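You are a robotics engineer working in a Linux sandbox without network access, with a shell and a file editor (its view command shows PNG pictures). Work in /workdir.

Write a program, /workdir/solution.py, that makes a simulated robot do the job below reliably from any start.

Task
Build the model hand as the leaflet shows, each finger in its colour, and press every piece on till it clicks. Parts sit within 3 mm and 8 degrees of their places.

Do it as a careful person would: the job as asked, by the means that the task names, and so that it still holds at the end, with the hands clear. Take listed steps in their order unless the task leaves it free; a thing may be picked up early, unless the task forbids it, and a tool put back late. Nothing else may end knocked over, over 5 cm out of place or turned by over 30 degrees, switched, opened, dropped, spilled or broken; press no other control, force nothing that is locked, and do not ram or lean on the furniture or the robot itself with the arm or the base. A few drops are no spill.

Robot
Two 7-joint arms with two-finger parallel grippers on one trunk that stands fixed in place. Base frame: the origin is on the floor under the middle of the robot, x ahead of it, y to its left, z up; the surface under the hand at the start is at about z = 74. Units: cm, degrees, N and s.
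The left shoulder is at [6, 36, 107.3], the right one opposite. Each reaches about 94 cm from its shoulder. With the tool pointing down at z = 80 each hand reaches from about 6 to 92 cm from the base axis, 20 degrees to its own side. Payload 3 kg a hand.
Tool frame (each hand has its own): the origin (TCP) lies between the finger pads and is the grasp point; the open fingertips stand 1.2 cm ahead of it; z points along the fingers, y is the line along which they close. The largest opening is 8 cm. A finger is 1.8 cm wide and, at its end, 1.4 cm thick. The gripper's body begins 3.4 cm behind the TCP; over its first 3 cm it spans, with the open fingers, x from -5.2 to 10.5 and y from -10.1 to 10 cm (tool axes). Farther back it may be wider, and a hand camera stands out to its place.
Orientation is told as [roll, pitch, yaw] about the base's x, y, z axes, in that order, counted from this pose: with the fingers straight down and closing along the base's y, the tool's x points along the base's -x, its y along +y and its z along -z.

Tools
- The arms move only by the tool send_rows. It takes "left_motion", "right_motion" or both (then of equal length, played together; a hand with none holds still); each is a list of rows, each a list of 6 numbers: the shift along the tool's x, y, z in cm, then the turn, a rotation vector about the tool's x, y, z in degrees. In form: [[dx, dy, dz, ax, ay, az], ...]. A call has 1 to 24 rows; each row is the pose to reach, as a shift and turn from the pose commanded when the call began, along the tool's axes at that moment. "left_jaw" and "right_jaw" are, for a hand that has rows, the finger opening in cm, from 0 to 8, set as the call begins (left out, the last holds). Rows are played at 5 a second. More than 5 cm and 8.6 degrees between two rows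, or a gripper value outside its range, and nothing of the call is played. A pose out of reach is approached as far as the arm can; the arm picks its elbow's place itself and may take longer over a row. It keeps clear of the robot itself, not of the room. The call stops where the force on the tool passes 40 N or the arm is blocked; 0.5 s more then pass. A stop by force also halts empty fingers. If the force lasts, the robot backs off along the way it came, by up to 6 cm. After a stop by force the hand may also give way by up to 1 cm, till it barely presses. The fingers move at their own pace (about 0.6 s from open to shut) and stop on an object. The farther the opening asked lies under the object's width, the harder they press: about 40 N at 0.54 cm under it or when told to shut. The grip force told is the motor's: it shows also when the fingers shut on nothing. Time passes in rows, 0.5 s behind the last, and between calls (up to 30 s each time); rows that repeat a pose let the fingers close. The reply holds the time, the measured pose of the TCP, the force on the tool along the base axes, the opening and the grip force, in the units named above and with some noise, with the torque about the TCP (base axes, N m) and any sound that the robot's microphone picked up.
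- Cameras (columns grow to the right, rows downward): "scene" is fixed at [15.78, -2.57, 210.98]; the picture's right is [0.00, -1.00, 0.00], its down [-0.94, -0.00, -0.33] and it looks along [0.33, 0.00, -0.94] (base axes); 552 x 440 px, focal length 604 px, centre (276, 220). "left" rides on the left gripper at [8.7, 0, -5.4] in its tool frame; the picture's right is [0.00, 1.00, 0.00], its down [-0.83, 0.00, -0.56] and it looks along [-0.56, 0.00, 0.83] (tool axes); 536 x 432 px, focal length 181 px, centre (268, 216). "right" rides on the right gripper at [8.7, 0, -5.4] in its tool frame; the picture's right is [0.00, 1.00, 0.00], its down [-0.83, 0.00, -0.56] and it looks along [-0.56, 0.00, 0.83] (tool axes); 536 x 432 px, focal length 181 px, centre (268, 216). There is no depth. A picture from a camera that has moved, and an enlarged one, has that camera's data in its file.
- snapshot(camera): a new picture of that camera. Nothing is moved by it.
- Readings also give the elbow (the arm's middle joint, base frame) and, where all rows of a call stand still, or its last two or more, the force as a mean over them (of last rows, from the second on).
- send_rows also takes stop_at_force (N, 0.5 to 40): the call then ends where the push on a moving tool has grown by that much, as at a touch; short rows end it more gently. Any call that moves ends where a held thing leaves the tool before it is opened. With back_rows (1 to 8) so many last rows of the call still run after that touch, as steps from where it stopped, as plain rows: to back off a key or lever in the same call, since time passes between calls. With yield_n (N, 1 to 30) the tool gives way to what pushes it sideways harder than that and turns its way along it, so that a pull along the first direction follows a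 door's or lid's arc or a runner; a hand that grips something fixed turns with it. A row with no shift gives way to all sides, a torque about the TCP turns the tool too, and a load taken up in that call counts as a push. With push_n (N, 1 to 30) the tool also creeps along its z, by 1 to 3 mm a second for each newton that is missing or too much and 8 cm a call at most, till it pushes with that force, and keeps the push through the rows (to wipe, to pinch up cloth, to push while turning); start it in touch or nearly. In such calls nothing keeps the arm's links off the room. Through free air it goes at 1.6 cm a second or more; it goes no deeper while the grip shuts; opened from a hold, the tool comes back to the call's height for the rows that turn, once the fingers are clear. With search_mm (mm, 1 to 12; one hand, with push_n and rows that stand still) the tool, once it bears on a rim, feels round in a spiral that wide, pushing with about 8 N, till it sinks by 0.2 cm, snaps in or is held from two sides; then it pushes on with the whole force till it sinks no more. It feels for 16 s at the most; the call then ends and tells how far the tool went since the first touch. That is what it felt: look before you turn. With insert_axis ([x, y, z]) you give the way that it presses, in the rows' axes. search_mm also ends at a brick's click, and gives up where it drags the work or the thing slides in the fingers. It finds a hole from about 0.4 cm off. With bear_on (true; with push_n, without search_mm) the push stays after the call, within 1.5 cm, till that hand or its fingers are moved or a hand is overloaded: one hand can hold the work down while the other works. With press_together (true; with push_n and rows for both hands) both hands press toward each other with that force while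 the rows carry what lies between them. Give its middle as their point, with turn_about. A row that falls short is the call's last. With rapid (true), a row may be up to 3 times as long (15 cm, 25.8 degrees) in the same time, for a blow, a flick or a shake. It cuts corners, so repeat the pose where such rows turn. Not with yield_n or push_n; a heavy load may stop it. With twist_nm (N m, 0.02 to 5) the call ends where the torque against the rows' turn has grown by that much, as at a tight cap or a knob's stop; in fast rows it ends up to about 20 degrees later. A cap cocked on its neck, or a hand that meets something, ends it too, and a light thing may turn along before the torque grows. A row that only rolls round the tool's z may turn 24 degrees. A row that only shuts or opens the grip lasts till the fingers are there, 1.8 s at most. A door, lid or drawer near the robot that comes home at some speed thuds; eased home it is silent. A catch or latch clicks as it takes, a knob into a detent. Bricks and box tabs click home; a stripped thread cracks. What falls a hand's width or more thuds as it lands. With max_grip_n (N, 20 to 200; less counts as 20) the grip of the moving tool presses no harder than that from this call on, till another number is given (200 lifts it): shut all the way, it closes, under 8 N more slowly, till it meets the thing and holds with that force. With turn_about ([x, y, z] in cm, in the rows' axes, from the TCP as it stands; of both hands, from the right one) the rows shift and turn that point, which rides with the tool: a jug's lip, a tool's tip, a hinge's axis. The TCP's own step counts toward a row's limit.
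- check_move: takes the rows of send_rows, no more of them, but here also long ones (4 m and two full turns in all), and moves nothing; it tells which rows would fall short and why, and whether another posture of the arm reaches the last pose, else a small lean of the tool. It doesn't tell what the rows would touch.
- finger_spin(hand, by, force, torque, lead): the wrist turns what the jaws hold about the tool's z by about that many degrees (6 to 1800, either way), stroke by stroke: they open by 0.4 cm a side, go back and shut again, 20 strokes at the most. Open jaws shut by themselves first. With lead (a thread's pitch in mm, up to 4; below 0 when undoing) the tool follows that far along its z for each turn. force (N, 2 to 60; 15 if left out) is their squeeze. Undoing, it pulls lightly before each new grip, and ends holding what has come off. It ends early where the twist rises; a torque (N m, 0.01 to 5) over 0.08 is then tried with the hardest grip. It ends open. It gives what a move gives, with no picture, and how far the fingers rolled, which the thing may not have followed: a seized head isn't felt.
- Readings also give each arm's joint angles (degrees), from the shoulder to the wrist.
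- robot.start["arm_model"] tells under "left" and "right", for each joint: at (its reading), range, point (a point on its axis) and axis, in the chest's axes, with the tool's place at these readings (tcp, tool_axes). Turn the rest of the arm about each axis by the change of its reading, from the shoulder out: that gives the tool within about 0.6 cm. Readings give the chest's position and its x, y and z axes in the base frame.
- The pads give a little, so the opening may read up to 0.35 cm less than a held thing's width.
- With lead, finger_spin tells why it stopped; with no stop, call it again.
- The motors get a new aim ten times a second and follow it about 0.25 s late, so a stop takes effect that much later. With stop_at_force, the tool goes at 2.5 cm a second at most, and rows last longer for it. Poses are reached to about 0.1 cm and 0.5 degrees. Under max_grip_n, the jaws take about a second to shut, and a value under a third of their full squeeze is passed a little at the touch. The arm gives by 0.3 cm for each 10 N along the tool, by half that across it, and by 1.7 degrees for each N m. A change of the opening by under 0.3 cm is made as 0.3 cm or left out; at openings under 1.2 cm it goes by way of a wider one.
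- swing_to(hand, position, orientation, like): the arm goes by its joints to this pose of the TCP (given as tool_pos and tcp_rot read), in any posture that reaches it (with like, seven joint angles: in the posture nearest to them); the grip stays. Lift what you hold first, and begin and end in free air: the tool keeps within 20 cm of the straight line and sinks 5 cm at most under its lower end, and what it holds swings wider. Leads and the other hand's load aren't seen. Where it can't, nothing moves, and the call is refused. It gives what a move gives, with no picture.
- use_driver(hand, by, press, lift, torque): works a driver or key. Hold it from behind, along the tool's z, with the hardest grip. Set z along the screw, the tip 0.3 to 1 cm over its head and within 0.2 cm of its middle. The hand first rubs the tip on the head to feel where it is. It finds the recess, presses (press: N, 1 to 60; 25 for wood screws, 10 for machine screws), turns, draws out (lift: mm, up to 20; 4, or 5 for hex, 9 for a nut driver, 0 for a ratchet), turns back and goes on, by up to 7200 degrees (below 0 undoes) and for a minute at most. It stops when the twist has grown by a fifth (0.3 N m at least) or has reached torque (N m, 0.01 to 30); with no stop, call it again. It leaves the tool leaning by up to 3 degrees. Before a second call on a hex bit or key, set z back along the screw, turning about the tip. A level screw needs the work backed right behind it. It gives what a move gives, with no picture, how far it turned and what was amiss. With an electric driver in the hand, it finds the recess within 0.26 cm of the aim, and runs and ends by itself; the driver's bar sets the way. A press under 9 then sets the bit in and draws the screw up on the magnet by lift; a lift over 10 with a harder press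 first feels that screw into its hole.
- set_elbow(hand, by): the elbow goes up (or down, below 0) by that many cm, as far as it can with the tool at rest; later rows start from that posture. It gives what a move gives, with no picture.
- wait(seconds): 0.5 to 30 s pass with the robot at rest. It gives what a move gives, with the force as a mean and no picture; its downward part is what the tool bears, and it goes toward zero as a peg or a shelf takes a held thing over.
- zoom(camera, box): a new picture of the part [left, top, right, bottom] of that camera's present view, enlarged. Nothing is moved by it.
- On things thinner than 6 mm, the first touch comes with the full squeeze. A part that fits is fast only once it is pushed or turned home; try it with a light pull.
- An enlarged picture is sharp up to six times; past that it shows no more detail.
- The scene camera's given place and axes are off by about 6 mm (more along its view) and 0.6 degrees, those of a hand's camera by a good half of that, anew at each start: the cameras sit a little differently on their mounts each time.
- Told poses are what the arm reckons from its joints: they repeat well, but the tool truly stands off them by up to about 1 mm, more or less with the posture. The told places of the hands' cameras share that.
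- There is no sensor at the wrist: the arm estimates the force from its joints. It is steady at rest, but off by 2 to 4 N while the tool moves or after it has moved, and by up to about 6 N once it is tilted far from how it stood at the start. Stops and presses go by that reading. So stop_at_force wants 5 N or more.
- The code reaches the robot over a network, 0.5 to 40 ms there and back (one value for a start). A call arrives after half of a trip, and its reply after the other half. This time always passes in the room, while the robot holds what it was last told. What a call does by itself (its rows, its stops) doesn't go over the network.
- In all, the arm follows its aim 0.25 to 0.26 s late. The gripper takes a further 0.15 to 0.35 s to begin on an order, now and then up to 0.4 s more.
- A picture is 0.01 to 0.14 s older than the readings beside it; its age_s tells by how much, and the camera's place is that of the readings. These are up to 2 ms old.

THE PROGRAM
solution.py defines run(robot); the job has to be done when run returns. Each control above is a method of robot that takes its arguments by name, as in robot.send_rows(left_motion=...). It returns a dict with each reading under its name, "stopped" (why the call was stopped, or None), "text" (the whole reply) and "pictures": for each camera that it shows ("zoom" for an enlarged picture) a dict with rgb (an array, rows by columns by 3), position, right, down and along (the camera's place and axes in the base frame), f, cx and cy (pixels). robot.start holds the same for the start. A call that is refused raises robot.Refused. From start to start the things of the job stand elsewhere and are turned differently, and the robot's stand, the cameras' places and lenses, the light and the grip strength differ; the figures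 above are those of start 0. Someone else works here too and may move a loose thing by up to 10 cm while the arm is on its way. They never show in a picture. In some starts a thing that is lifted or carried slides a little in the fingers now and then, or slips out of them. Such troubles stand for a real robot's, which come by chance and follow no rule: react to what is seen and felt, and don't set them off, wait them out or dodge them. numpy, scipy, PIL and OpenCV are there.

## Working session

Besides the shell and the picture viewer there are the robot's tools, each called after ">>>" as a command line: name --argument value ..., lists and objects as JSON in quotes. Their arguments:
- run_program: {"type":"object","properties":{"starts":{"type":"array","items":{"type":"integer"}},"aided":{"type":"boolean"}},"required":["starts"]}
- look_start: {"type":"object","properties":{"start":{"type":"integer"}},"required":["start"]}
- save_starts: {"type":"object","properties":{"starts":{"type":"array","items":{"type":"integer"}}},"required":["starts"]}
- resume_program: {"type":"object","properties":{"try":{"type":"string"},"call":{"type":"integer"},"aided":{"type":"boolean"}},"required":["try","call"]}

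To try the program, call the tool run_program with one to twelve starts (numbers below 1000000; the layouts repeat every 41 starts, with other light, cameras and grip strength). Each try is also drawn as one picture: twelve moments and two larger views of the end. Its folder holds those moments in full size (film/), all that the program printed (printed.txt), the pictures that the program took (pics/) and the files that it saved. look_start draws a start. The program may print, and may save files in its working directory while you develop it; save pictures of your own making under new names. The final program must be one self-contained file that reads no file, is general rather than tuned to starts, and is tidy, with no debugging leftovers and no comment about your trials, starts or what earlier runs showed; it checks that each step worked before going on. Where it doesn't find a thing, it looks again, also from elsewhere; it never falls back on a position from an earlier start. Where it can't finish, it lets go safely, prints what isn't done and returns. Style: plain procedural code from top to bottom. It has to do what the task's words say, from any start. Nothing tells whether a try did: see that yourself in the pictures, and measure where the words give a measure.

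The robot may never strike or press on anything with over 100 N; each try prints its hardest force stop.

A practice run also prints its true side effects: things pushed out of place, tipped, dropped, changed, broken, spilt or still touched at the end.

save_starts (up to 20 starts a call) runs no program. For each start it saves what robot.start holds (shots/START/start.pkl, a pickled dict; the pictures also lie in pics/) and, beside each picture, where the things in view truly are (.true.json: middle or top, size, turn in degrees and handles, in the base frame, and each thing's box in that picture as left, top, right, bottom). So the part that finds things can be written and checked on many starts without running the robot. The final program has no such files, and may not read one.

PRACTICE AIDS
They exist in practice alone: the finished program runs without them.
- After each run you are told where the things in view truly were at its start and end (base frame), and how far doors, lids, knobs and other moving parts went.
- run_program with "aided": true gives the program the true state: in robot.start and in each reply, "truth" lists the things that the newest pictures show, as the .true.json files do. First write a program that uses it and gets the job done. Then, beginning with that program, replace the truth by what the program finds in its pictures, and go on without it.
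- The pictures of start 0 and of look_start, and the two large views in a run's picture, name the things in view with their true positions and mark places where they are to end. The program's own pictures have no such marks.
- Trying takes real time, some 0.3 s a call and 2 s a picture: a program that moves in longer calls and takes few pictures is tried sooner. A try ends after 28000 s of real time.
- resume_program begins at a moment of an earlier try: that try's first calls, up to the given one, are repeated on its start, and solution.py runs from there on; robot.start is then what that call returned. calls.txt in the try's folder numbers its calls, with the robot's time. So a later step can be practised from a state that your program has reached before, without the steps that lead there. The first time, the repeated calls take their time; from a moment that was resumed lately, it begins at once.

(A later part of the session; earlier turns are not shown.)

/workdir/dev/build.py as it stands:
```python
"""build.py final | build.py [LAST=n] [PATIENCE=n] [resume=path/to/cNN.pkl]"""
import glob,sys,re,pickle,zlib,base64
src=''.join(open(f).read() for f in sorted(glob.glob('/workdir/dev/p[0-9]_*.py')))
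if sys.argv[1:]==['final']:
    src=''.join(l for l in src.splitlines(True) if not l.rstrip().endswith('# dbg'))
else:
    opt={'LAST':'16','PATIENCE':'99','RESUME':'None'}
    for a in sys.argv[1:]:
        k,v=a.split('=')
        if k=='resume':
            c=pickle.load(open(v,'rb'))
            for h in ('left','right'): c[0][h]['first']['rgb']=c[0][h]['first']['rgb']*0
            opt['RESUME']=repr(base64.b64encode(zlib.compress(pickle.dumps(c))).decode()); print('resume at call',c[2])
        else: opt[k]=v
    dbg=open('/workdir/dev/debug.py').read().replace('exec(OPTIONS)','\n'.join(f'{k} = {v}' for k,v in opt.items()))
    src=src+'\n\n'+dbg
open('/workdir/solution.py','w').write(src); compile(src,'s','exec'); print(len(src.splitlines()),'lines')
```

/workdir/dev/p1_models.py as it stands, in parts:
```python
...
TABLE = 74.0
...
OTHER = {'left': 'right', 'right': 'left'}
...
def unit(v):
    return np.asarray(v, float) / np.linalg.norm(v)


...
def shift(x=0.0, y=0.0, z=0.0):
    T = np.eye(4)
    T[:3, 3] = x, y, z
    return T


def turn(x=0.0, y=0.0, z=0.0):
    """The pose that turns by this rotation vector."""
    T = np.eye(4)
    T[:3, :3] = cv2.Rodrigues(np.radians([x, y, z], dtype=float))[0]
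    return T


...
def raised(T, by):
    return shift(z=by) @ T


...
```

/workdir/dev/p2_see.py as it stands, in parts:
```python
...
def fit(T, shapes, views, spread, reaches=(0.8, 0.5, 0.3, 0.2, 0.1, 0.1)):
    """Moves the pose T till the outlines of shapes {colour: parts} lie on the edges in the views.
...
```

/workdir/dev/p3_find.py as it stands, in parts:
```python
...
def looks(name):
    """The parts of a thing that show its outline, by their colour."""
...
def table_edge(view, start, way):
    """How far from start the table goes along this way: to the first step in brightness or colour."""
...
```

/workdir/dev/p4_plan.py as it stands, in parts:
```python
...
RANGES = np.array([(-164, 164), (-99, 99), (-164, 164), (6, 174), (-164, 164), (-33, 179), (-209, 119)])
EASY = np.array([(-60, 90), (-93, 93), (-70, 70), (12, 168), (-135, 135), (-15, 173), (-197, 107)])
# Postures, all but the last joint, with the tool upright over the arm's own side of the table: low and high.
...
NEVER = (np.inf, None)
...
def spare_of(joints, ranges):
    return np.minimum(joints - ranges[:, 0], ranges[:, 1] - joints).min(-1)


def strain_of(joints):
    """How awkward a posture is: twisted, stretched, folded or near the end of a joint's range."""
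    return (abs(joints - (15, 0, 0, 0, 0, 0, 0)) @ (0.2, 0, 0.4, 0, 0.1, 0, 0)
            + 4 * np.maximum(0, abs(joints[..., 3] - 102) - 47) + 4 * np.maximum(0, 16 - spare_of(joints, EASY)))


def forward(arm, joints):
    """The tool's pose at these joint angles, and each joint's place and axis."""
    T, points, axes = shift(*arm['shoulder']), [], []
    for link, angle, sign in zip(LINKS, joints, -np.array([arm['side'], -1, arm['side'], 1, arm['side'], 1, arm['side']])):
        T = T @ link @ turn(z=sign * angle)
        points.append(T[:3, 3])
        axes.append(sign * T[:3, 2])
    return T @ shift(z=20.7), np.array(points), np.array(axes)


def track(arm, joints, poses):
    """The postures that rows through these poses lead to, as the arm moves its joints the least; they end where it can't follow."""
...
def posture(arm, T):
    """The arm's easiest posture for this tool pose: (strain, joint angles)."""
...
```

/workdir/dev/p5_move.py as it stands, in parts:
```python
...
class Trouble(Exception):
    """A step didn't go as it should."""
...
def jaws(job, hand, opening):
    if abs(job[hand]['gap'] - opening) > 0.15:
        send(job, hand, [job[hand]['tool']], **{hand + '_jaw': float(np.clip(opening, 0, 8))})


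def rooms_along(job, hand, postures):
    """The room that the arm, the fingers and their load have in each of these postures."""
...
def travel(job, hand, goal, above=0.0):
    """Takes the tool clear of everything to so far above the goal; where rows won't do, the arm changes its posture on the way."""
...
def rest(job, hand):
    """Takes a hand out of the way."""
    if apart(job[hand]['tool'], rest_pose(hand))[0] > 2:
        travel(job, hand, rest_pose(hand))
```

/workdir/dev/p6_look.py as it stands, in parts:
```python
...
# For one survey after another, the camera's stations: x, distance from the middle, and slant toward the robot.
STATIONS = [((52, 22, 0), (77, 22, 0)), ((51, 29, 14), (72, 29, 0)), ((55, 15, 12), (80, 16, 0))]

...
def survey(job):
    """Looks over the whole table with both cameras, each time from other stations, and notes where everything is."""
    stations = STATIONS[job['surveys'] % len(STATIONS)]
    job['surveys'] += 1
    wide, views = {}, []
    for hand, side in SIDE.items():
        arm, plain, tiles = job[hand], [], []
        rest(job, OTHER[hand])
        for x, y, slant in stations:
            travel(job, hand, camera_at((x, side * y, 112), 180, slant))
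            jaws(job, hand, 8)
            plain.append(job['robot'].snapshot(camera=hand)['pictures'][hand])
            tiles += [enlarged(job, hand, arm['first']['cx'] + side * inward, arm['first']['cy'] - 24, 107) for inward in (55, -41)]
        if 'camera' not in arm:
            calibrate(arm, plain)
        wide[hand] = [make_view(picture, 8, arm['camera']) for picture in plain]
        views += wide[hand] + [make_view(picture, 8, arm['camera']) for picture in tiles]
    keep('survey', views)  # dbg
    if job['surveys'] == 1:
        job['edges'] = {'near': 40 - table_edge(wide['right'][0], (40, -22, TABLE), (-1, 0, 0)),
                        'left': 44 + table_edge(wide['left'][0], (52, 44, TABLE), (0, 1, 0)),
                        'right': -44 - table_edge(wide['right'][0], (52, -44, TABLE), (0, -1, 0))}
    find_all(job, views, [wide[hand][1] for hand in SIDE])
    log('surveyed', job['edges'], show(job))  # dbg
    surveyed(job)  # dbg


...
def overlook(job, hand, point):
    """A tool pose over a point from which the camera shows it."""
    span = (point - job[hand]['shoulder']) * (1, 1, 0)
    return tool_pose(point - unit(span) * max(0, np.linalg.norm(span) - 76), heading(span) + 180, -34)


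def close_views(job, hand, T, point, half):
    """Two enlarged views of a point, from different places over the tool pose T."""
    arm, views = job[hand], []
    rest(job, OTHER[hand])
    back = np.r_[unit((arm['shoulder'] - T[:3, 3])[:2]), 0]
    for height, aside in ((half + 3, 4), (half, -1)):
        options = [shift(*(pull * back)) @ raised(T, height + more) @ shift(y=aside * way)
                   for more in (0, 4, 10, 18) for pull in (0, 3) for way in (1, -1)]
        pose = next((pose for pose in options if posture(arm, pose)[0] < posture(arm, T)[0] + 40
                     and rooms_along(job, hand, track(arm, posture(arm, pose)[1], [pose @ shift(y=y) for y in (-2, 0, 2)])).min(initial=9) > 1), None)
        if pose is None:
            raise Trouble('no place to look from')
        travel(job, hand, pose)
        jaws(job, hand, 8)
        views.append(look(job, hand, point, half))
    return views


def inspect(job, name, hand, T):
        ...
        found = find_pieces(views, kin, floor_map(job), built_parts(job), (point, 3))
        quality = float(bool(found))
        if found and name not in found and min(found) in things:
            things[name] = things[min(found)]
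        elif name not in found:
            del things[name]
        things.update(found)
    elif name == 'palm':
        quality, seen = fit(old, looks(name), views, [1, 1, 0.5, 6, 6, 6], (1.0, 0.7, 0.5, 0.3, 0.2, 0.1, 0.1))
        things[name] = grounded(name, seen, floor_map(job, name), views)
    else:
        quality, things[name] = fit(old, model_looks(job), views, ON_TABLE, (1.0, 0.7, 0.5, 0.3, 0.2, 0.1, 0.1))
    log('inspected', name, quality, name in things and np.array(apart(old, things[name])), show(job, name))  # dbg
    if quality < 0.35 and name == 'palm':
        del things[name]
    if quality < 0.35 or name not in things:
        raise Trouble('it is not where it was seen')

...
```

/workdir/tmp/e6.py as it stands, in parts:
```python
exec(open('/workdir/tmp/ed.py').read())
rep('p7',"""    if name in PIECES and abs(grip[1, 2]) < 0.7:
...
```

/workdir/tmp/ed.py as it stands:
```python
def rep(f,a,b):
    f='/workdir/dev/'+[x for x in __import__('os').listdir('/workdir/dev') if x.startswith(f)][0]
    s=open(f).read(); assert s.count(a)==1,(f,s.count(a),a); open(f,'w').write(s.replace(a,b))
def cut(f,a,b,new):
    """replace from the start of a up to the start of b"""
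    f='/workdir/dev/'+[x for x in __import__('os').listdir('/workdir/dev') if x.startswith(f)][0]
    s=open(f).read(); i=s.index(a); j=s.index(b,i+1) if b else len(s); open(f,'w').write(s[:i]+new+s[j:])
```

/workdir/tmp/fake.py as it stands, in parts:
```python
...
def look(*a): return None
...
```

```bash
cd /workdir; cat dev/p2_see.py dev/p3_find.py
```

```text
# ---------------------------------------------------------------- pictures

# Colour sectors about the table's own colour: from, to (degrees) and the least saturation.
HUES = {'red': (-22, 45, 0.45), 'orange': (-69, -22, 0.58), 'yellow': (-110, -69, 0.58),
        'green': (-200, -110, 0.40), 'blue': (80, 160, 0.48)}
BLUR = 1.0
COOL = np.array([-0.45, 0.89], np.float32)


def project(view, points):
    """Pixel places and depths of points."""
    p = (points - view['eye']) @ view['axes'].T
    depth = np.maximum(p[..., 2], 0.5)
    return view['centre'] + view['f'] * p[..., :2] / depth[..., None], depth


def on_level(view, pixels, z):
    """Where the rays through these pixels meet the level z."""
    pixels = np.asarray(pixels, float)
    rays = np.concatenate([(pixels - view['centre']) / view['f'], np.ones_like(pixels[..., :1])], -1) @ view['axes']
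    return view['eye'] + rays * (z - view['eye'][2]) / np.minimum(rays[..., 2:], -0.02)


def sample(image, pixels, outside=0):
    pixels = np.asarray(pixels, np.float32)
    return cv2.remap(image, pixels[..., 0], pixels[..., 1], cv2.INTER_LINEAR, borderValue=outside)


def silhouette(view, parts):
    mask = np.zeros(view['light'].shape, np.uint8)
    for part in parts:
        corners = np.clip(project(view, part)[0], -3e4, 3e4) * 16
        cv2.fillConvexPoly(mask, cv2.convexHull(corners.astype(np.int32)), 1, shift=4)
    return mask


def tool_of(picture):
    """The pose of the tool whose camera took this picture."""
    told = shift(*picture['position'])
    told[:3, :3] = np.c_[picture['right'], picture['down'], picture['along']]
    return told @ np.linalg.inv(MOUNT)


def make_view(picture, gap, camera, hiding=()):
    """A hand camera's picture: its corrected place, its colours against the table's, and what the gripper and these parts leave open."""
    tool = tool_of(picture)
    lens = tool @ camera['mount']
    colour = np.log(cv2.GaussianBlur(picture['rgb'].astype(np.float32), (0, 0), 0.8) + 6)
    view = {'tool': tool, 'eye': lens[:3, 3], 'axes': lens[:3, :3].T, 'f': picture['f'],
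            'centre': np.array([picture['cx'], picture['cy']]) - 0.5, 'light': colour.mean(2),
            'chroma': colour[..., [0, 2]] - colour[..., [1]] - camera['table'], 'scores': {}}
    view['rgb'] = picture['rgb']  # dbg
    gripper = silhouette(view, placed(tool, finger_shape(gap) + GRIPPER_BODY[:1]) + list(hiding))
    view['open'] = (cv2.distanceTransform(1 - gripper, cv2.DIST_L2, 3) > view['f'] / 200).astype(np.float32)
    return view


def against_table(view):
    """Per pixel: its whiteness, and its coolness and brightness over those of the table round it, which sun and shade tint."""
    both = np.dstack([view['chroma'] @ COOL, view['light']])
    few = both[::8, ::8]
    plain = ((np.linalg.norm(view['chroma'], axis=2) < 0.24) & (view['open'] > 0))[::8, ::8]
    usual = np.median(few[plain], 0) if plain.sum() > 50 else np.array([0, np.median(few[..., 1])], np.float32)
    white = (both - usual) @ np.array([1, 0.25], np.float32)
    plain &= abs(white[::8, ::8]) < 0.1
    half = max(6, int(13 / 8 * view['f'] / max(15, view['eye'][2] - TABLE)))
    ground = np.zeros((9, 11, 2), np.float32)
    for i, j in np.ndindex(9, 11):
        window = np.s_[max(0, 6 * i + 3 - half):6 * i + 3 + half, max(0, 6 * j + 3 - half):6 * j + 3 + half]
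        ground[i, j] = np.median(few[window][plain[window]], 0) if plain[window].sum() > 10 else usual
    return white, *np.moveaxis(both - cv2.resize(ground, both.shape[1::-1]), 2, 0)


def colour_scores(view, colour):
    """Per pixel: how much it has this colour (above 0 if it has), and whether it tells anything (0 or 1)."""
    scores = view['scores']
    if colour in HUES and colour not in scores:
        red, blue = view['chroma'][..., 0], view['chroma'][..., 1]
        first, last, least = HUES[colour]
        inside = (np.degrees(np.arctan2(blue, red)) - first) % 360 < last - first
        scores[colour] = np.where(inside, np.clip((np.hypot(red, blue) - least) / 0.2, -1, 1), -1), view['open']
    elif colour == 'any':
        scores.setdefault(colour, (np.dstack([view['light'], 1.5 * view['chroma']]) / np.float32(0.15), view['open']))
    elif colour not in scores:
        coloured = np.max([colour_scores(view, hue)[0] for hue in HUES], 0) > 0
        white, cool, light = against_table(view)
        grey = (cool - 0.1 * np.clip(light, -1.2, 0.5) - 0.1) / 0.05
        wood = (-cool - 0.12 * np.clip(light, -0.4, 0.6) - 0.15) / 0.08
        white = (white - 0.07) / 0.04
        for key, score, covered in (('grey', grey, coloured), ('white', white, coloured), ('wood', wood, coloured | (grey > 1))):
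            scores[key] = np.clip(score, -2, 6 if key == 'grey' else 1), view['open'] * (1 - cv2.dilate(covered.astype(np.uint8), np.ones((5, 5))))
    return scores[colour]


def outline(view, parts, count=160):
    """Points along the silhouette of these parts, with their outward directions in the picture."""
    starts, ends = [], []
    for part in parts:
        hull = part[cv2.convexHull(project(view, part)[0].astype(np.float32), returnPoints=False)[:, 0]]
        starts.append(hull)
        ends.append(np.roll(hull, -1, 0))
    starts, ends = np.vstack(starts), np.vstack(ends)
    runs = project(view, ends)[0] - project(view, starts)[0]
    lengths = np.linalg.norm(runs, axis=1) + 1e-9
    total = np.cumsum(lengths)
    along = np.arange(0.3, total[-1], max(1.5, total[-1] / count / len(parts) ** 0.5))
    i = np.searchsorted(total, along)
    points = ends[i] + (starts[i] - ends[i]) * ((total[i] - along) / lengths[i])[:, None]
    normals = runs[i][:, ::-1] * (1, -1) / lengths[i][:, None]
    if len(parts) > 1 and len(points):
        free = sample(silhouette(view, parts), [project(view, points)[0] + 2 * normals])[0] == 0
        points, normals = points[free], normals[free]
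    return points, normals


def edge_offsets(view, colour, pixels, normals, reach):
    """How far along each normal the colour ends, or for 'any' changes (pixels); how clearly; and whether the place shows."""
    step = max(0.5, reach / 24)
    width = int(round(max(2.5, 0.2 * reach) / step))
    count = int(round(reach / step)) + width
    offsets = step * np.arange(-count, count + 1)
    lines = pixels[:, None] + offsets[:, None] * normals[:, None]
    score, known = (sample(image, lines) for image in colour_scores(view, colour))
    drop = -ndimage.correlate1d(score, np.sign(np.arange(-width, width + 1)) / width, axis=1)
    drop = np.linalg.norm(drop, axis=2) if colour == 'any' else drop
    known = ndimage.minimum_filter1d(known, 2 * width + 1, axis=1) > 0.5
    peaks = known & (drop >= ndimage.maximum_filter1d(drop, 3, axis=1)) & (abs(offsets) <= reach)
    rows = np.arange(len(pixels))
    best = np.clip(np.argmax(peaks * np.minimum(drop, 4) * np.exp(-(offsets / reach) ** 2), 1), 1, 2 * count - 1)
    before, at, after = (drop[rows, best + k] for k in (-1, 0, 1))
    fine = np.clip((after - before) / np.maximum(2 * (2 * at - before - after), 1e-6), -0.5, 0.5)
    return offsets[best] + step * fine, np.clip(1.5 * at - 0.5, 0, 1) * peaks[rows, best], known[:, count]


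def filling(T, shapes, views):
    """How far the shapes are filled with their colour in these views, from -1 to 1."""
    good = shown = 0.0
    for colour, parts in shapes.items():
        for view in views:
            mask = cv2.erode(silhouette(view, placed(T, parts)), np.ones((3, 3))) > 0
            score, known = colour_scores(view, colour)
            good += (np.clip(2 * score[mask], -1, 1) * known[mask]).sum()
            shown += known[mask].sum()
    return good / max(shown, 10.0)


def fit(T, shapes, views, spread, reaches=(0.8, 0.5, 0.3, 0.2, 0.1, 0.1)):
    """Moves the pose T till the outlines of shapes {colour: parts} lie on the edges in the views.

    spread is how far T may be off: cm along and degrees about the base's axes. Each view may
    also be off sideways a little, the more the farther away, and blur may move all its edges in
    or out. Gives the fit's quality (0 to 1) and the pose.
    """
    middle = np.vstack([part for parts in shapes.values() for part in parts]).mean(0)
    play = [0.03 + 0.008 * max(0, np.linalg.norm(view['eye'] - apply(T, middle)) - 10) for view in views]
    prior = np.r_[spread[:3], np.radians(spread[3:]), np.ravel([(side, side, BLUR) for side in play])] ** -2.0
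    gone = np.zeros(len(prior))
    eased = views
    for reach in reaches:
        centre = apply(T, middle)
        normal, pull = np.diag(prior), -prior * gone
        met, shown = 0.0, 1e-9
        for k, view in enumerate(eased):
            for colour, parts in shapes.items():
                points, normals = outline(view, placed(T, parts))
                if len(points) < 4:
                    continue
                pixels, depth = project(view, points)
                pixel = depth.mean() / view['f']
                offsets, sure, known = edge_offsets(view, colour, pixels, normals, max(3.0, reach / pixel))
                errors = (offsets - gone[8 + 3 * k]) * depth / view['f']
                slant = (normals * (pixels - view['centre'])).sum(1) / view['f']
                push = normals @ view['axes'][:2] - slant[:, None] * view['axes'][2]
                J = np.zeros((len(points), len(prior)))
                J[:, :6] = np.c_[push, np.cross(points - centre, push)]
                J[:, 6 + 3 * k:9 + 3 * k] = np.c_[normals, depth / view['f']]
                weight = sure / (1 + (errors / max(0.4 * reach, pixel)) ** 2) * 40 / max(40, len(points))
                weight /= (0.015 + pixel + 0.1 * reach) ** 2
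                normal += J.T @ (J * weight[:, None])
                pull += J.T @ (errors * weight)
                met += np.mean(sure * known * np.exp(-(errors / max(0.5 * reach, 0.05 + pixel)) ** 2)) / pixel
                shown += (0.7 * known.mean() + 0.3) / pixel
        step = np.linalg.solve(normal, pull)
        gone += step
        T = shift(*(centre + step[:3])) @ turn(*np.degrees(step[3:6])) @ shift(*-centre) @ T
        slips = gone[6:].reshape(-1, 3)[:, :2]
        eased = [dict(view, eye=view['eye'] - slip @ view['axes'][:2]) for view, slip in zip(views, slips)]
    return met / shown * (1 if 'any' in shapes else np.clip(0.4 + filling(T, shapes, eased), 0, 1)), T


def true_mount(view):
    """Where the camera sits on the gripper, from its view of the open pads; None if they don't show clearly."""
    pads = {'pad': [PAD, PAD * (1, -1, 1)]}
    light = view['light']
    dark = np.percentile(light[silhouette(view, placed(view['tool'], pads['pad'])) > 0], 20)
    score = np.clip(((dark + np.median(light)) / 2 + 0.1 - light) / 0.2, -1, 1).astype(np.float32)
    view['scores']['pad'] = score, np.ones_like(score)
    quality, seen = fit(view['tool'], pads, [view], [1, 1, 1, 0.4, 0.4, 0.4], (1.0, 0.8, 0.5, 0.3, 0.2, 0.1, 0.1))
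    return np.linalg.inv(seen) @ view['tool'] @ MOUNT if quality > 0.4 else None


# ---------------------------------------------------------------- finding things

CELL = 0.25
CORNER = np.array([10.0, -75.0])
GRID = CORNER + CELL * np.dstack(np.mgrid[:420, :600])
ON_TABLE = [1.5, 1.5, 0.01, 0.01, 0.01, 10]


def looks(name):
    """The parts of a thing that show its outline, by their colour."""
    if name in PIECES:
        return {name[0]: SHAPES[name]}
    if name == 'palm':
        return {'grey': SHAPES[name]}
    return {'wood': SHAPES[name] if name == 'rack' else SHAPES[name][:1]}


def middle(name, T):
    return apply(T, PALM_MIDDLE if name == 'palm' else (0, 0, PIECES[name][1] / 2 if name in PIECES else 2))


def showing(views, point, size):
    """The sharpest views of a thing of this size at this point; a second from the same place only if the first cuts it off."""
    chosen, whole = [], []
    for view in sorted(views, key=lambda v: np.linalg.norm(point - v['eye']) / v['f']):
        pixel, depth = project(view, point)
        room = min(*pixel, *(np.array(view['light'].shape[::-1]) - pixel)) * depth / view['f']
        if room > -size / 4 and depth > 3 and all(np.linalg.norm(view['eye'] - eye) > 0.5 for eye in whole):
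            chosen.append(view)
            whole += [view['eye']] * int(room > size / 2)
    return chosen[:4]


def colour_map(views, colour, z):
    """From above, at the level z: the middle one of the scores that the views give, 0 where none tells."""
    points = np.dstack([GRID, np.full(GRID.shape[:2], z)])
    maps = []
    for view in views:
        score, known = (sample(image, project(view, points)[0]) for image in colour_scores(view, colour))
        maps.append(np.where(known > 0.9, score, np.inf))
    maps = np.sort(maps, 0)
    told = np.isfinite(maps).sum(0)
    return np.where(told > 0, np.take_along_axis(maps, np.maximum(told[None] - 1, 0) // 2, 0)[0], 0).astype(np.float32)


def best_rectangle(scores, length, width, angles):
    """The pose on the table of the rectangle that has the best scores inside and the worst round it."""
    small = cv2.resize(np.clip(scores, -1, 1), None, fx=0.5, fy=0.5, interpolation=cv2.INTER_AREA)
    x, y = 2 * CELL * np.mgrid[-50:51, -50:51]
    found = []
    for angle in angles:
        c, s = np.cos(np.radians(angle)), np.sin(np.radians(angle))
        beyond = np.maximum(abs(x * c + y * s) - length / 2, abs(y * c - x * s) - width / 2)
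        fits = cv2.filter2D(small, -1, ((beyond < 0) - 0.6 * ((beyond > 0) & (beyond < 1.5))).astype(np.float32))
        i, j = np.unravel_index(np.argmax(fits), fits.shape)
        found.append((fits[i, j], angle, *GRID[2 * i, 2 * j]))
    _, angle, x, y = max(found)
    return shift(x, y, TABLE) @ turn(z=angle)


def footprint(parts, margin=0.0):
    mask = np.zeros(GRID.shape[:2], np.uint8)
    for part in parts:
        cv2.fillConvexPoly(mask, cv2.convexHull(((part[:, 1::-1] - CORNER[::-1]) / CELL * 16).astype(np.int32)), 1, shift=4)
    return cv2.distanceTransform(1 - mask, cv2.DIST_L2, 3) <= margin / CELL


def table_edge(view, start, way):
    """How far from start the table goes along this way: to the first step in brightness or colour."""
    steps = np.arange(0, 30, 0.25)
    points = start + steps[:, None, None] * np.array(way) + np.arange(-7, 7, 0.5)[:, None] * np.cross(way, (0, 0, 1))
    pixels = project(view, points)[0]
    strip = np.median(np.dstack([sample(view['light'], pixels), 2 * sample(view['chroma'], pixels)]), 1)
    change = np.linalg.norm(strip[4:] - strip[:-4], axis=1) > 0.25
    return steps[np.argmax(change) + 3] if change.any() else steps[-1]


def open_table(edges, leaflet):
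    """The cells of the table, without those behind the leaflet."""
    inside = (GRID[..., 0] > edges['near']) & (GRID[..., 1] < edges['left']) & (GRID[..., 1] > edges['right'])
    return inside & ~footprint(placed(leaflet, [box(0.3, 60, -21.5, 21.5, 0, 0)]))


def best_fit(name, guesses, views, spread, reaches):
    """Fits a thing roughly from each guess and finely from the best three; gives (quality, pose)."""
    rough = sorted((fit(T, looks(name), views[:2], spread, reaches) for T in guesses), key=lambda found: -found[0])
    return max((fit(T, looks(name), views, spread) for _, T in rough[:3]), key=lambda found: found[0])


def share_out(fits, least):
    """From fits {(spot, name): (quality, pose)}, the pose for each name such that all go best with a spot of their own."""
    spots, names = (list(dict.fromkeys(key[k] for key in fits)) for k in (0, 1))
    gains = np.array([[max(0, fits[spot, name][0] - least) for name in names] for spot in spots]).reshape(len(spots), len(names))
    log('share', [fits[spots[i], names[j]][0] for i, j in zip(*linear_sum_assignment(-gains))])  # dbg
    return {names[j]: fits[spots[i], names[j]][1] for i, j in zip(*linear_sum_assignment(-gains)) if gains[i, j] > 0}


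def find_leaflet(views):
    """The leaflet's pose: where its rim is white in these views and the ground just outside is not."""
    inside, outside = (np.array([(-out, y, max(0, -out)) for y in range(-20, 21)]
                                + [(z / 4, side * (21 + out), z) for side in (-1, 1) for z in range(1, 20)]) for out in (-0.6, 0.6))
    places = np.mgrid[70:100:0.5, -20:20:0.5, TABLE:TABLE + 1].reshape(3, -1, 1).transpose(1, 2, 0)
    found = []
    for yaw in range(-24, 25, 2):
        gain = sum(sign * sample(np.clip(colour_scores(view, 'white')[0], -1, 1), project(view, places + apply(turn(z=yaw), rim))[0], -1)
                   for view in views for sign, rim in ((1, inside), (-1, outside))).sum(1)
        found.append((gain.max(), yaw, *places[gain.argmax(), 0]))
    _, yaw, x, y, z = max(found)
    return shift(x, y, z) @ turn(z=yaw)


def right_way_round(stand, views):
    """The stand's pose or that turned by half a turn, whichever has the lettering at -y."""
    x, y = np.mgrid[-3.5:3.5:0.1, 2.9:4.4:0.1]
    marks = {-1: [0.0], 1: [0.0]}
    for view in showing(views, stand[:3, 3], 12):
        clear = view['open'] * (1 - cv2.dilate(silhouette(view, placed(stand, STUMP)), np.ones((9, 9))))
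        for side in marks:
            pixels = project(view, apply(stand, np.dstack([x, side * y, 0 * x + 2])))[0]
            light, seen = sample(view['light'], pixels), sample(clear, pixels) > 0.9
            if seen.mean() > 0.5:
                marks[side].append(np.median(abs(light[3:] - light[:-3])[seen[3:] & seen[:-3]]))
    log('s', [10 * max(marks[-1]), 10 * max(marks[1])])  # dbg
    return stand if max(marks[-1]) > max(marks[1]) else stand @ turn(z=180)


def find_wooden(views, free):
    """The poses of the boards, the stand and the rack."""
    names = ('long board', 'short board', 'stand', 'rack')
    wood = np.where(free, colour_map(views, 'wood', TABLE + 1.2), -1)
    untried, fits = wood.copy(), {}
    for spot, size in enumerate(names):
        rough = best_rectangle(untried, *np.ptp(SHAPES[size][0], axis=0)[:2], range(0, 180, 5))
        seen = showing(views, rough[:3, 3], 18)
        near = np.where(footprint(placed(rough, SHAPES[size][:1]), 3), untried, -1)
        for name in names:
            T = best_rectangle(near, *np.ptp(SHAPES[name][0], axis=0)[:2], range(0, 180, 5))
            fits[spot, name] = fit(T, looks(name), seen, ON_TABLE, (1.5, 1.2, 0.8, 0.5, 0.3, 0.2)) if seen else (0, T)
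        best = max(names, key=lambda name: fits[spot, name][0])
        untried[footprint(placed(fits[spot, best][1], SHAPES[best][:1]), 0.7)] = -1
    return share_out(fits, 0.25)


def find_palm(views, free, floor):
    """The palm's pose, lying on either face or upright on a grey patch within the free cells, or None."""
    grey = colour_map(views, 'grey', TABLE + 2.5)
    spots, found = [], [(0.4, None)]
    for least in (0, 2, 3.5):
        labels, count = ndimage.label(ndimage.binary_opening((grey > least) & free, np.ones((5, 5))))
        for patch in (GRID[labels == k + 1] for k in range(count)):
            spot = patch.mean(0)
            if 8 < len(patch) * CELL ** 2 < 200 and all(np.linalg.norm(spot - other) > 1.5 for other in spots):
                spots.append(spot)
    for spot in spots:
        seen = showing(views, np.r_[spot, TABLE + 2], 14)
        guesses = [shift(*spot, TABLE + z) @ turn(z=yaw) @ turn(x=tilt) @ shift(*-PALM_MIDDLE)
                   for z, tilt in ((1.4, 90), (1.4, -90), (4.8, 0)) for yaw in range(0, 360, 30)]
        if seen:
            found.append(best_fit('palm', guesses, seen, [2, 2, 0.7, 8, 8, 25], (2, 1.5, 1, 0.7, 0.5)))
    log('palm', [round(f[0], 2) for f in found[1:]])  # dbg
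    pose = max(found, key=lambda f: f[0])[1]
    return None if pose is None else grounded('palm', pose, floor, views)


def heights_at(heights, points):
    i, j = np.moveaxis(np.rint((points[..., :2] - CORNER) / CELL).astype(int), -1, 0)
    return heights[np.clip(i, 0, heights.shape[0] - 1), np.clip(j, 0, heights.shape[1] - 1)]


def piece_spots(views, colour, floor):
    """Where patches of this colour lie on the things whose heights floor gives: (point, heading of the patch)."""
    spots = []
    for view in sorted(views, key=lambda v: (v['eye'][2] - TABLE) / v['f']):
        score, known = colour_scores(view, colour)
        count, labels = cv2.connectedComponents(((score > 0) & (known > 0) & ~view.get(colour, np.False_)).astype(np.uint8))
        for k in range(1, count):
            pixels = np.argwhere(labels == k)[:, ::-1]
            levels = TABLE + np.array([0.9, 1.9, 2.9])
            points = np.array([on_level(view, pixels.mean(0), z) for z in levels])
            area = len(pixels) * (project(view, points[0])[1] / view['f']) ** 2
            if not 1.2 < area < 60 or heights_at(floor, points[0]) > TABLE + 15:
                continue
            votes = [np.mean([np.prod([sample(image, [[project(other, point)[0]]]) for image in colour_scores(other, colour)])
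                              for other in showing(views, point, 0) or [view]]) for point in points]
            votes -= 0.2 * abs(levels - 0.9 - heights_at(floor, points))
            point = points[np.argmax(votes)]
            if max(votes) > 0 and all(np.linalg.norm((point - other)[:2]) > 1.3 for other, _ in spots):
                flat = on_level(view, pixels, point[2])[:, :2]
                spots.append((point, heading(np.linalg.eigh(np.cov(flat.T))[1][:, 1])))
    return spots


def fit_piece(name, point, yaw, views):
    """The best pose for this piece about a point: lying either way round, leaning or standing."""
    centre = shift(z=-PIECES[name][1] / 2 - (0.15 if PIECES[name][2] else 0))
    ways = [turn(z=yaw + extra) @ turn(y=90) for extra in (0, 180, 60, 120, 240, 300)] + [np.eye(4)]
    return best_fit(name, [shift(*point) @ way @ centre for way in ways], views, [1, 1, 0.5, 15, 15, 30], (1.0, 0.7, 0.4, 0.2))


def find_pieces(views, names, floor, built, near=None):
    """The poses of those of these pieces that show besides the built ones; with near = (point, radius), only there."""
    found = {}
    for colour in dict.fromkeys(name[0] for name in names):
        left = [name for name in names if name[0] == colour]
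        for view in views:
            parts = [part for name, T in built.items() if name[0] == colour for part in placed(T, SHAPES[name])]
            view[colour] = ndimage.binary_dilation(silhouette(view, parts), iterations=10)
        for _ in range(2):
            fits = {}
            for spot, (point, yaw) in enumerate(piece_spots(views, colour, floor) if left else []):
                seen = showing(views, point, 5)
                if seen and (near is None or np.linalg.norm((point - near[0])[:2]) < near[1]):
                    fits.update({(spot, name): fit_piece(name, point, yaw, seen) for name in left})
            for name, T in share_out(fits, 0.45).items():
                if all(np.linalg.norm(middle(name, T) - middle(*other)) > 1.3 for other in found.items()):
                    found[name] = grounded(name, T, floor, views)
                    left.remove(name)
                    for view in views:
                        view[colour] |= ndimage.binary_dilation(silhouette(view, placed(T, SHAPES[name])), iterations=3)
    return found


def grounded(name, T, floor, views):
    """A part's measured pose, never below the table; where it lies about flat on even ground, it is laid exactly so and fitted again."""
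    centre = middle(name, T)
    if name == 'palm':
        half, up, lean, play = 1.2, T[:3, 1] * np.sign(T[2, 1]), 4.5, 0.35
    else:
        half, up, lean, play = 0.97 * PIECES[name][0], unit((0, 0, 1) - T[2, 2] * T[:3, 2] + 1e-9), 10, 0.7
    under = heights_at(floor, apply(T, CLOUDS[name]))
    ground = np.median(under)
    if np.mean(abs(under - ground) < 0.2) > 0.7 and up[2] > np.cos(np.radians(lean)) and abs(centre[2] - half - ground) < play:
        flat = shift(*centre[:2], ground + half) @ turning(up, (0, 0, 1)) @ shift(*-centre) @ T
        return fit(flat, looks(name), showing(views, centre, 5), ON_TABLE)[1]
    return raised(T, max(0, TABLE - lowest(T, SHAPES[name])))


def height_map(things):
    """The height of the highest thing over each cell."""
    heights = np.full(GRID.shape[:2], TABLE, np.float32)
    for name, T in things.items():
        for part in placed(T, SHAPES[name]):
            low, high = ((edge[:2] - CORNER) / CELL for edge in (part.min(0), part.max(0)))
            window = tuple(slice(max(0, int(a)), max(0, int(b) + 2)) for a, b in zip(low, high))
            faces = ConvexHull(part).equations
            level = GRID[window] @ faces[:, :2].T + faces[:, 3] - 0.1
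            up = faces[:, 2] > 0.02
            top = np.min(-level[..., up] / faces[up, 2], -1)
            inside = (level + top[..., None] * faces[:, 2]).max(-1) < 0.02
            heights[window] = np.where(inside, np.maximum(heights[window], top - 0.1), heights[window])
    return heights
```

```bash
cd /workdir; cat tmp/fake.py; cat tmp/ed.py tmp/all.sh tmp/lg.sh; ls runs | tail -5
```

```text
"""Kinematic stand-in: python tmp/fake.py L... ; perception is replaced by the true poses."""
exec(open('/workdir/dev/lib.py').read())
import traceback,copy
VERB=int(os.environ.get('V',0)); SEED=int(os.environ.get('SEED',0)); STOP=int(os.environ.get('STOP',16))
def fmt(a):
    if isinstance(a,(float,np.floating)): return '%.2f'%a
    if isinstance(a,(list,tuple)): return '('+' '.join(map(fmt,a))+')'
    return str(a).replace('\n',' ')
OUT=[]
def log(*a):
    if VERB>1 or VERB and a[0] not in('send','route','lowered','pressed','picked') or VERB and a[0]=='route' and a[5]==0: print('   ',' '.join(map(fmt,a))[:200],flush=True)
    if a[0]=='plan': W.last=a
    if a[0]=='swing': W.ev.append('sw'+('L' if W.held[a[1]] else '')+('' if a[2]==HOMES[0] else '^')+('' if min(a[3:5])>1.4 else '%.1f'%min(a[3:5])))
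    if a[0] in('aside','drag','handover'): W.ev.append(a[0]+('(%s %.0f)'%(short(a[1]),a[2]) if a[0]=='aside' else ''))
    if a[0]=='picked' and W.last[2]>330: W.ev.append('cost%.0f'%W.last[2])
    if a[0]=='site': W.ev.append('site%s'%a[2])
    if a[0]=='TROUBLE': W.ev.append('TROUBLE[%s]'%a[2])
def keep(*a): pass
def show(*a): return ''
def extra(r): return ''
def surveyed(job): pass
def recorder(r): return r
def resumed(job): W.job=job; return job
def steps_left(job,steps): return steps[:STOP]
def checkpoint(job,steps):
    done=(['stand','palm',*PIECES])[min(STOP,16)-len(steps)-1]
    if W.ev: OUT.append(short(done)+':'+','.join(W.ev))
    W.ev=[]
def stop_here(job):
    if VERB: print(' < '.join(f'{f.name}:{f.lineno}' for f in traceback.extract_tb(sys.exc_info()[2])[::-1]))
    W.troubles+=1
    if W.troubles==1: pickle.dump({k:v for k,v in job.items() if k!='robot'},open(f'/workdir/tmp/trouble{W.L}.pkl','wb'))
    if W.troubles>3: raise SystemExit
class World:
    class Refused(Exception): pass
    def __init__(s,L):
        sc=pickle.load(open(f'/workdir/scenes/{L}.pkl','rb')); s.L=L; s.edges=sc['edges']; s.things=dict(sc['things']); s.ev=[]; s.troubles=0; s.rows=0; s.worst={}
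        rng=np.random.default_rng(SEED*100+L)
        for n,t in sc['truth'].items():
            if n in PIECES:
                T=true_piece(t); s.things[n]=raised(T,max(0,TABLE-lowest(T,SHAPES[n])))
            if n=='palm' and abs(wrap(heading(s.things[n][:3,0])-t['yaw']))>90: s.things[n]=s.things[n]@shift(-1.7)@turn(z=180)@shift(1.7)
        if SEED:
            for n in s.things:
                if n in PIECES or n=='palm':
                    c=middle(n,s.things[n]); s.things[n]=shift(*c)@shift(*rng.normal(0,0.12,2))@turn(z=rng.normal(0,1.5))@shift(*-c)@s.things[n]
        st=sc['start']; s.arm={h:{'side':SIDE[h],'shoulder':np.add(st['chest position'],(6,36*SIDE[h],0))} for h in SIDE}
        s.q={h:np.array(st[h+'_joint angles']) for h in SIDE}; s.gap={h:8.0 for h in SIDE}; s.held={h:None for h in SIDE}
        s.start=dict(s.reply(),**{'chest position':st['chest position']})
        s.start['pictures']={}
        for h in SIDE:
            C=s.tool(h)@MOUNT; s.start['pictures'][h]={'position':C[:3,3],'right':C[:3,0],'down':C[:3,1],'along':C[:3,2]}
    def tool(s,h): return forward(s.arm[h],s.q[h])[0]
    def reply(s,text='',stopped=None):
        r={'text':text,'stopped':stopped}
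        for h in SIDE:
            T=s.tool(h); r.update({h+'_tool_pos':T[:3,3],h+'_tcp_rot':Rotation.from_matrix((T@DOWN)[:3,:3]).as_euler('xyz',degrees=True),h+'_joint angles':s.q[h],h+'_finger_gap':s.gap[h]})
        return r
    def poses(s,h,rows): T=s.tool(h); return [T@shift(*r[:3])@turn(*r[3:]) for r in rows]
    def check_move(s,**kw): return {'text':'every row is in reach'}
    def hit(s,h,qs,tag,touch=False):
        o=OTHER[h]; held=s.held[h]; gone=[x[0] for x in s.held.values() if x]
        names=[n for n in s.things if n not in gone]
        clouds=[apply(s.things[n],CLOUDS[n]) for n in names]; cloud=np.vstack(clouds)
        fing=solids(finger_shape(s.gap[h])); load=held and solids(placed(held[1],SHAPES[held[0]]))
        oc=gripper_cloud(s.tool(o)); ol=limbs_at(s.arm[o],s.q[o])
        for q in qs:
            T=forward(s.arm[h],q)[0]; limbs=limbs_at(s.arm[h],q)
            vals={'body':clearance(cloud,T,BODY,1),'limb':limb_room({'edges':s.edges},limbs,cloud)+1.5,'table':lowest(T,GRIPPER_BODY+finger_shape(s.gap[h]))-TABLE+0.5*touch,
                  'arms':min(cdist(limbs,ol).min()-13,cdist(limbs,oc).min()-6.5,clearance(oc,T,BODY+fing,1))}
            if not touch:
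                vals['finger']=clearance(cloud[cloud[:,2]>lowest(T,finger_shape(0))-0.02],T,fing,1)+0.15
                if held: vals['load']=clearance(cloud,T,load,1)+0.3
            for k,v in vals.items():
                if v<0 and not any(e.startswith('HIT '+k) for e in s.ev):
                    near=names[int(np.argmin([clearance(c,T,BODY if k=='body' else fing if k=='finger' else load,5) for c in clouds]))] if k in('body','finger','load') else ''
                    s.ev.append('HIT %s %.1f %s %s'%(k,v,near and short(near),tag)); log(s.ev[-1],T[:3,3],describe(T))
    def send_rows(s,stop_at_force=None,push_n=None,insert_axis=None,**kw):
        h='left' if 'left_motion' in kw else 'right'; rows=np.array([[0]*6]+kw[h+'_motion']); assert len(rows)<=25
        poses=s.poses(h,rows[1:]); text=''; T0=s.tool(h)
        for a,b in zip([T0]+poses,poses):
            d,an=apart(a,b)
            if d>5 or an>8.6: raise s.Refused('row too long %.1f %.1f'%(d,an))
        if h+'_jaw' in kw:
            g=kw[h+'_jaw']
            if g==0:
                s.gap[h]=0
                for n,P in s.things.items():
                    loc=apply(np.linalg.inv(T0)@P,CLOUDS[n]); m=(abs(loc[:,0])<0.9)&(abs(loc[:,1])<3.5)&(abs(loc[:,2]-0.2)<1)
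                    if m.sum()>3 and (n in PIECES or n in('palm','stand')) and n==W.last[1]:
                        G=np.linalg.inv(T0)@P; s.gap[h]=np.ptp(loc[m,1])-0.1
                        if n in PIECES and abs(G[1,2])<0.7:
                            c=middle(n,G); G=shift(c[0],0,c[2])@turning(G[:3,2],G[:3,2]*(1,0,1))@shift(*-c)@G; s.gap[h]=1.85*PIECES[n][0]
                        elif n in PIECES:
                            c=middle(n,G); G=shift(c[0],0,c[2])@turning(G[:3,2],G[:3,2]*(0,1,0))@shift(*-c)@G
                        elif n=='palm' and abs(G[1,1])>0.7:
                            G=turning(G[:3,1],(0,np.sign(G[1,1]),0))@G; G[1,3]=0; s.gap[h]=2.38
                        s.held[h]=(n,G); break
            else: s.gap[h]=g; s.held[h]=None
        held=s.held[h]
        if stop_at_force and held:
            n,G=held; seat=places(s.things['stand'])[n]
            if n!='stand' and np.linalg.norm((poses[-1]@G-seat)[:2,3])<0.2 and stop_at_force==12: poses=[raised(poses[-1],(seat-poses[-1]@G)[2,3])]; text='snap'
            else: poses[-1]=raised(poses[-1],max(0,TABLE-lowest(poses[-1]@G,SHAPES[n])))
        elif stop_at_force==7: poses[-1]=raised(poses[-1],0.6)
        qs=track(s.arm[h],s.q[h],poses); s.rows+=len(poses)+3
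        fr=[f.name for f in traceback.extract_stack()[-7:-2]]
        if len(poses)>1 or apart(T0,poses[0])[0]>0.01 or h+'_jaw' in kw and kw[h+'_jaw']: s.hit(h,qs,'/'.join(fr[-3:]),touch=bool(push_n or stop_at_force and (held or stop_at_force==7)))
        if qs: s.q[h]=qs[-1]
        if held: s.things[held[0]]=s.tool(h)@held[1]
        if push_n==10: s.things['palm']=shift(*(s.tool(h)-T0)[:2,3])@s.things['palm']
        return s.reply(text)
    def swing_to(s,hand,position,orientation,like):
        s.hit(hand,np.linspace(s.q[hand],like,16),'swing'); s.q[hand]=np.array(like)
        if s.held[hand]: s.things[s.held[hand][0]]=s.tool(hand)@s.held[hand][1]
        return s.reply()
def survey(job):
    stations=STATIONS[job['surveys']%len(STATIONS)]; job['surveys']+=1
    for hand,side in SIDE.items():
        rest(job,OTHER[hand])
        for x,y,slant in stations: travel(job,hand,camera_at((x,side*y,112),180,slant)); jaws(job,hand,8)
    job['edges']=W.edges; job['things']=dict(W.things); note_stand(job,W.things['stand'])
def look(*a): return None
def inspect(job,name,hand,T):
    close_views(job,hand,T,middle(name,job['things'][name]),6 if name in PIECES else 11); job['things'][name]=W.things[name]
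def sight_peg(job,*a): note_stand(job,W.things['stand']); return 1
def measure_grip(job,hand,*a): job[hand]['grip']=W.held[hand][1]
_print=print
if __name__=='__main__':
  for L in map(int,sys.argv[1:]):
    W=World(L); OUT.clear(); t0=time.time()
    import io,contextlib
    try:
        with contextlib.redirect_stdout(sys.stdout if VERB else io.StringIO()): run(W)
    except SystemExit: OUT.append('GAVE UP')
    except Exception: OUT.append('CRASH '+traceback.format_exc()[-600:])
    print(L,'built',len(W.job['built']),'%.0fs'%(time.time()-t0),'|',' | '.join(OUT+W.ev),flush=True)
def rep(f,a,b):
    f='/workdir/dev/'+[x for x in __import__('os').listdir('/workdir/dev') if x.startswith(f)][0]
    s=open(f).read(); assert s.count(a)==1,(f,s.count(a),a); open(f,'w').write(s.replace(a,b))
def cut(f,a,b,new):
    """replace from the start of a up to the start of b"""
    f='/workdir/dev/'+[x for x in __import__('os').listdir('/workdir/dev') if x.startswith(f)][0]
    s=open(f).read(); i=s.index(a); j=s.index(b,i+1) if b else len(s); open(f,'w').write(s[:i]+new+s[j:])
#!/bin/bash
# all.sh out L... : the stand-in on these layouts, two at a time
export OMP_NUM_THREADS=1 OPENBLAS_NUM_THREADS=1
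out=$1; shift; rm -rf /workdir/tmp/snap; mkdir -p /workdir/tmp/snap; cp /workdir/dev/p[0-9]_*.py /workdir/tmp/snap/
printf '%s\n' "$@" | SRC=/workdir/tmp/snap xargs -P 2 -n 1 python /workdir/tmp/fake.py > /workdir/tmp/$out 2>&1
sort -n -o /workdir/tmp/$out /workdir/tmp/$out
#!/bin/bash
# lg.sh run [from call] [to call] [width] : the log without plain sends and good routes
awk -v a=${2:-0} -v b=${3:-99999} '$1>=a && $1<=b' /workdir/runs/$1/log.txt | grep -v -E ' send [a-z]+ [0-9]+ \{[^p]*\} .*\(\)$' | grep -v 'room 2 z [0-9]* [0-9]* ok' | grep -v -E ' share |stop_at_force.* \(\)$' | sed -E 's/ +/ /g; s/\[ /[/g; s/ ?stopped in row ([0-9]+) \([a-z]+ hand\): the force on the tool changed.*/ touch\1/; s/; the commanded pose.*//' | cut -c1-${4:-250}
031_start76
031_start78
031_start79
032_start80
032_start81
```

```bash
cd /workdir; cat > tmp/e1.py <<'EOF'
exec(open('/workdir/tmp/ed.py').read())
rep('p6',"STATIONS = [((52, 22, 0), (77, 22, 0)), ((51, 29, 14), (72, 29, 0)), ((55, 15, 12), (80, 16, 0))]",
         "STATIONS = [((57, 21, 9), (77, 22, 0)), ((58, 30, 20), (72, 29, 0)), ((56, 12, 15), (80, 16, 0))]")
rep('p4',"(-135, 135), (-15, 173), (-197, 107)])","(-135, 135), (-10, 173), (-197, 107)])")
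cut('p4','def strain_of','def forward','''def strain_of(joints):
    """How awkward a posture is: twisted, stretched, folded, with the elbow far out, or near the end of a joint's range."""
    elbow_out = -31.6 * np.sin(np.radians(joints[..., :2])).prod(-1)
    return (abs(joints - (15, 0, 0, 0, 0, 0, 0)) @ (0.2, 0, 0.4, 0, 0.1, 0, 0) + 3 * np.maximum(0, elbow_out - 6)
            + 4 * np.maximum(0, abs(joints[..., 3] - 102) - 47) + 4 * np.maximum(0, 16 - spare_of(joints, EASY)))


''')
cut('p6','def close_views','def inspect','''def viewpoint(job, hand, options, most):
    """The first of these tool poses in which the arm has room and no more than this strain, or else the one that comes nearest to that."""
    arm, best = job[hand], NEVER
    for pose in options:
        strain, joints = posture(arm, pose)
        if best[0] > 0 and joints is not None and strain - most < best[0]:
            room = rooms_along(job, hand, [joints] + track(arm, joints, [pose @ shift(y=y) for y in (-2, 2)])).min()
            if room > -0.5:
                best = min(best, (max(0, strain - most) + 100 * max(0, 1 - room), pose), key=lambda plan: plan[0])
    if best[1] is None:
        raise Trouble('there is no place to look from')
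    return best[1]


def close_views(job, hand, T, point, half):
    """Two enlarged views of a point, from different places over the tool pose T."""
    arm, views = job[hand], []
    rest(job, OTHER[hand])
    back = np.r_[unit((arm['shoulder'] - T[:3, 3])[:2]), 0]
    for height, aside in ((half + 3, 4), (half, -1)):
        options = [shift(*(pull * back)) @ raised(base, height + more) @ shift(y=aside * way) for base in (T, overlook(job, hand, point))
                   for more in (0, 4, 10, 18) for pull in (0, 3) for way in (1, -1)]
        travel(job, hand, viewpoint(job, hand, options, min(posture(arm, T)[0], 100) + 40))
        jaws(job, hand, 8)
        views.append(look(job, hand, point, half))
    return views


''')
rep('p6',"""        quality, seen = fit(old, looks(name), views, [1, 1, 0.5, 6, 6, 6], (1.0, 0.7, 0.5, 0.3, 0.2, 0.1, 0.1))
        things[name] = grounded""","""        guesses = [old] + [old @ shift(x) @ turn(z=180) for x in (0, -3.4) if old[2, 2] > 0.7]
        quality, seen = max((fit(T, looks(name), views, [1, 1, 0.5, 6, 6, 6], (1.0, 0.7, 0.5, 0.3, 0.2, 0.1, 0.1)) for T in guesses), key=lambda found: found[0])
        things[name] = grounded""")
rep('p6',"job['edges'] = {'near': 40 - table_edge(wide['right'][0], (40, -22, TABLE), (-1, 0, 0)),","job['edges'] = {'near': 40 - min(19, table_edge(wide['right'][0], (40, -22, TABLE), (-1, 0, 0))),")
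EOF
python tmp/e1.py; python dev/build.py; time bash tmp/all.sh o1.txt 0 26 36 18 9 14; sed -E 's/aside\([a-z]+ /as(/g; s/stand:site//; s/ +/ /g' tmp/o1.txt
```

```text
1800 lines
0 built 15 58s | [48. -2.] | palm:drag,handover | rt:sw,as(101),swL | ok:sw | bk:as(27) | ym:sw | gm:cost386,as(36),sw | yt:sw
9 built 5 42s | [41. 0.] | palm:drag,handover | rk:sw,as(62) | ok:as(23) | GAVE UP | sw | TROUBLE[there is no way to grip it] | TROUBLE[there is no way to grip it] | TROUBLE[there is no way to grip it] | TROUBLE[there is no way to grip it]
14 built 6 85s | [42. 0.] | palm:handover | yk:sw | gk:TROUBLE[the fingers shut without it] | GAVE UP | TROUBLE[there is no way to grip it] | TROUBLE[there is no way to grip it] | TROUBLE[there is no way to grip it]
18 built 11 54s | [48. 0.] | rk:sw,sw | rt:as(54),swL,sw | yk:sw | gk:sw | om:as(63) | ym:as(24),sw | bm:as(22) | GAVE UP | sw | as(inf) | TROUBLE[there is no free spot to lay it on] | as(inf) | TROUBLE[there is no free spot to lay it on] | as(inf) | TROUBLE[there is no free spot to lay it on] | as(inf) | TROUBLE[there is no free spot to lay it on]
26 built 15 62s | [41. 8.] | palm:handover | rk:as(66),sw | ot:as(89),swL | bt:as(41)
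36 built 15 100s | [ 48. -10.] | palm:cost452,as(130),swL | rk:as(100),sw,swL | rt:sw | gk:as(58) | om:cost364,as(113),sw | ym:as(48) | gm:cost369,as(42) | bm:swL | yt:sw | gt:as(59),HIT arms -0.4 put_down/travel/follow | bt:sw
real	4m5.889s
user	6m21.043s
sys	0m0.894s
```

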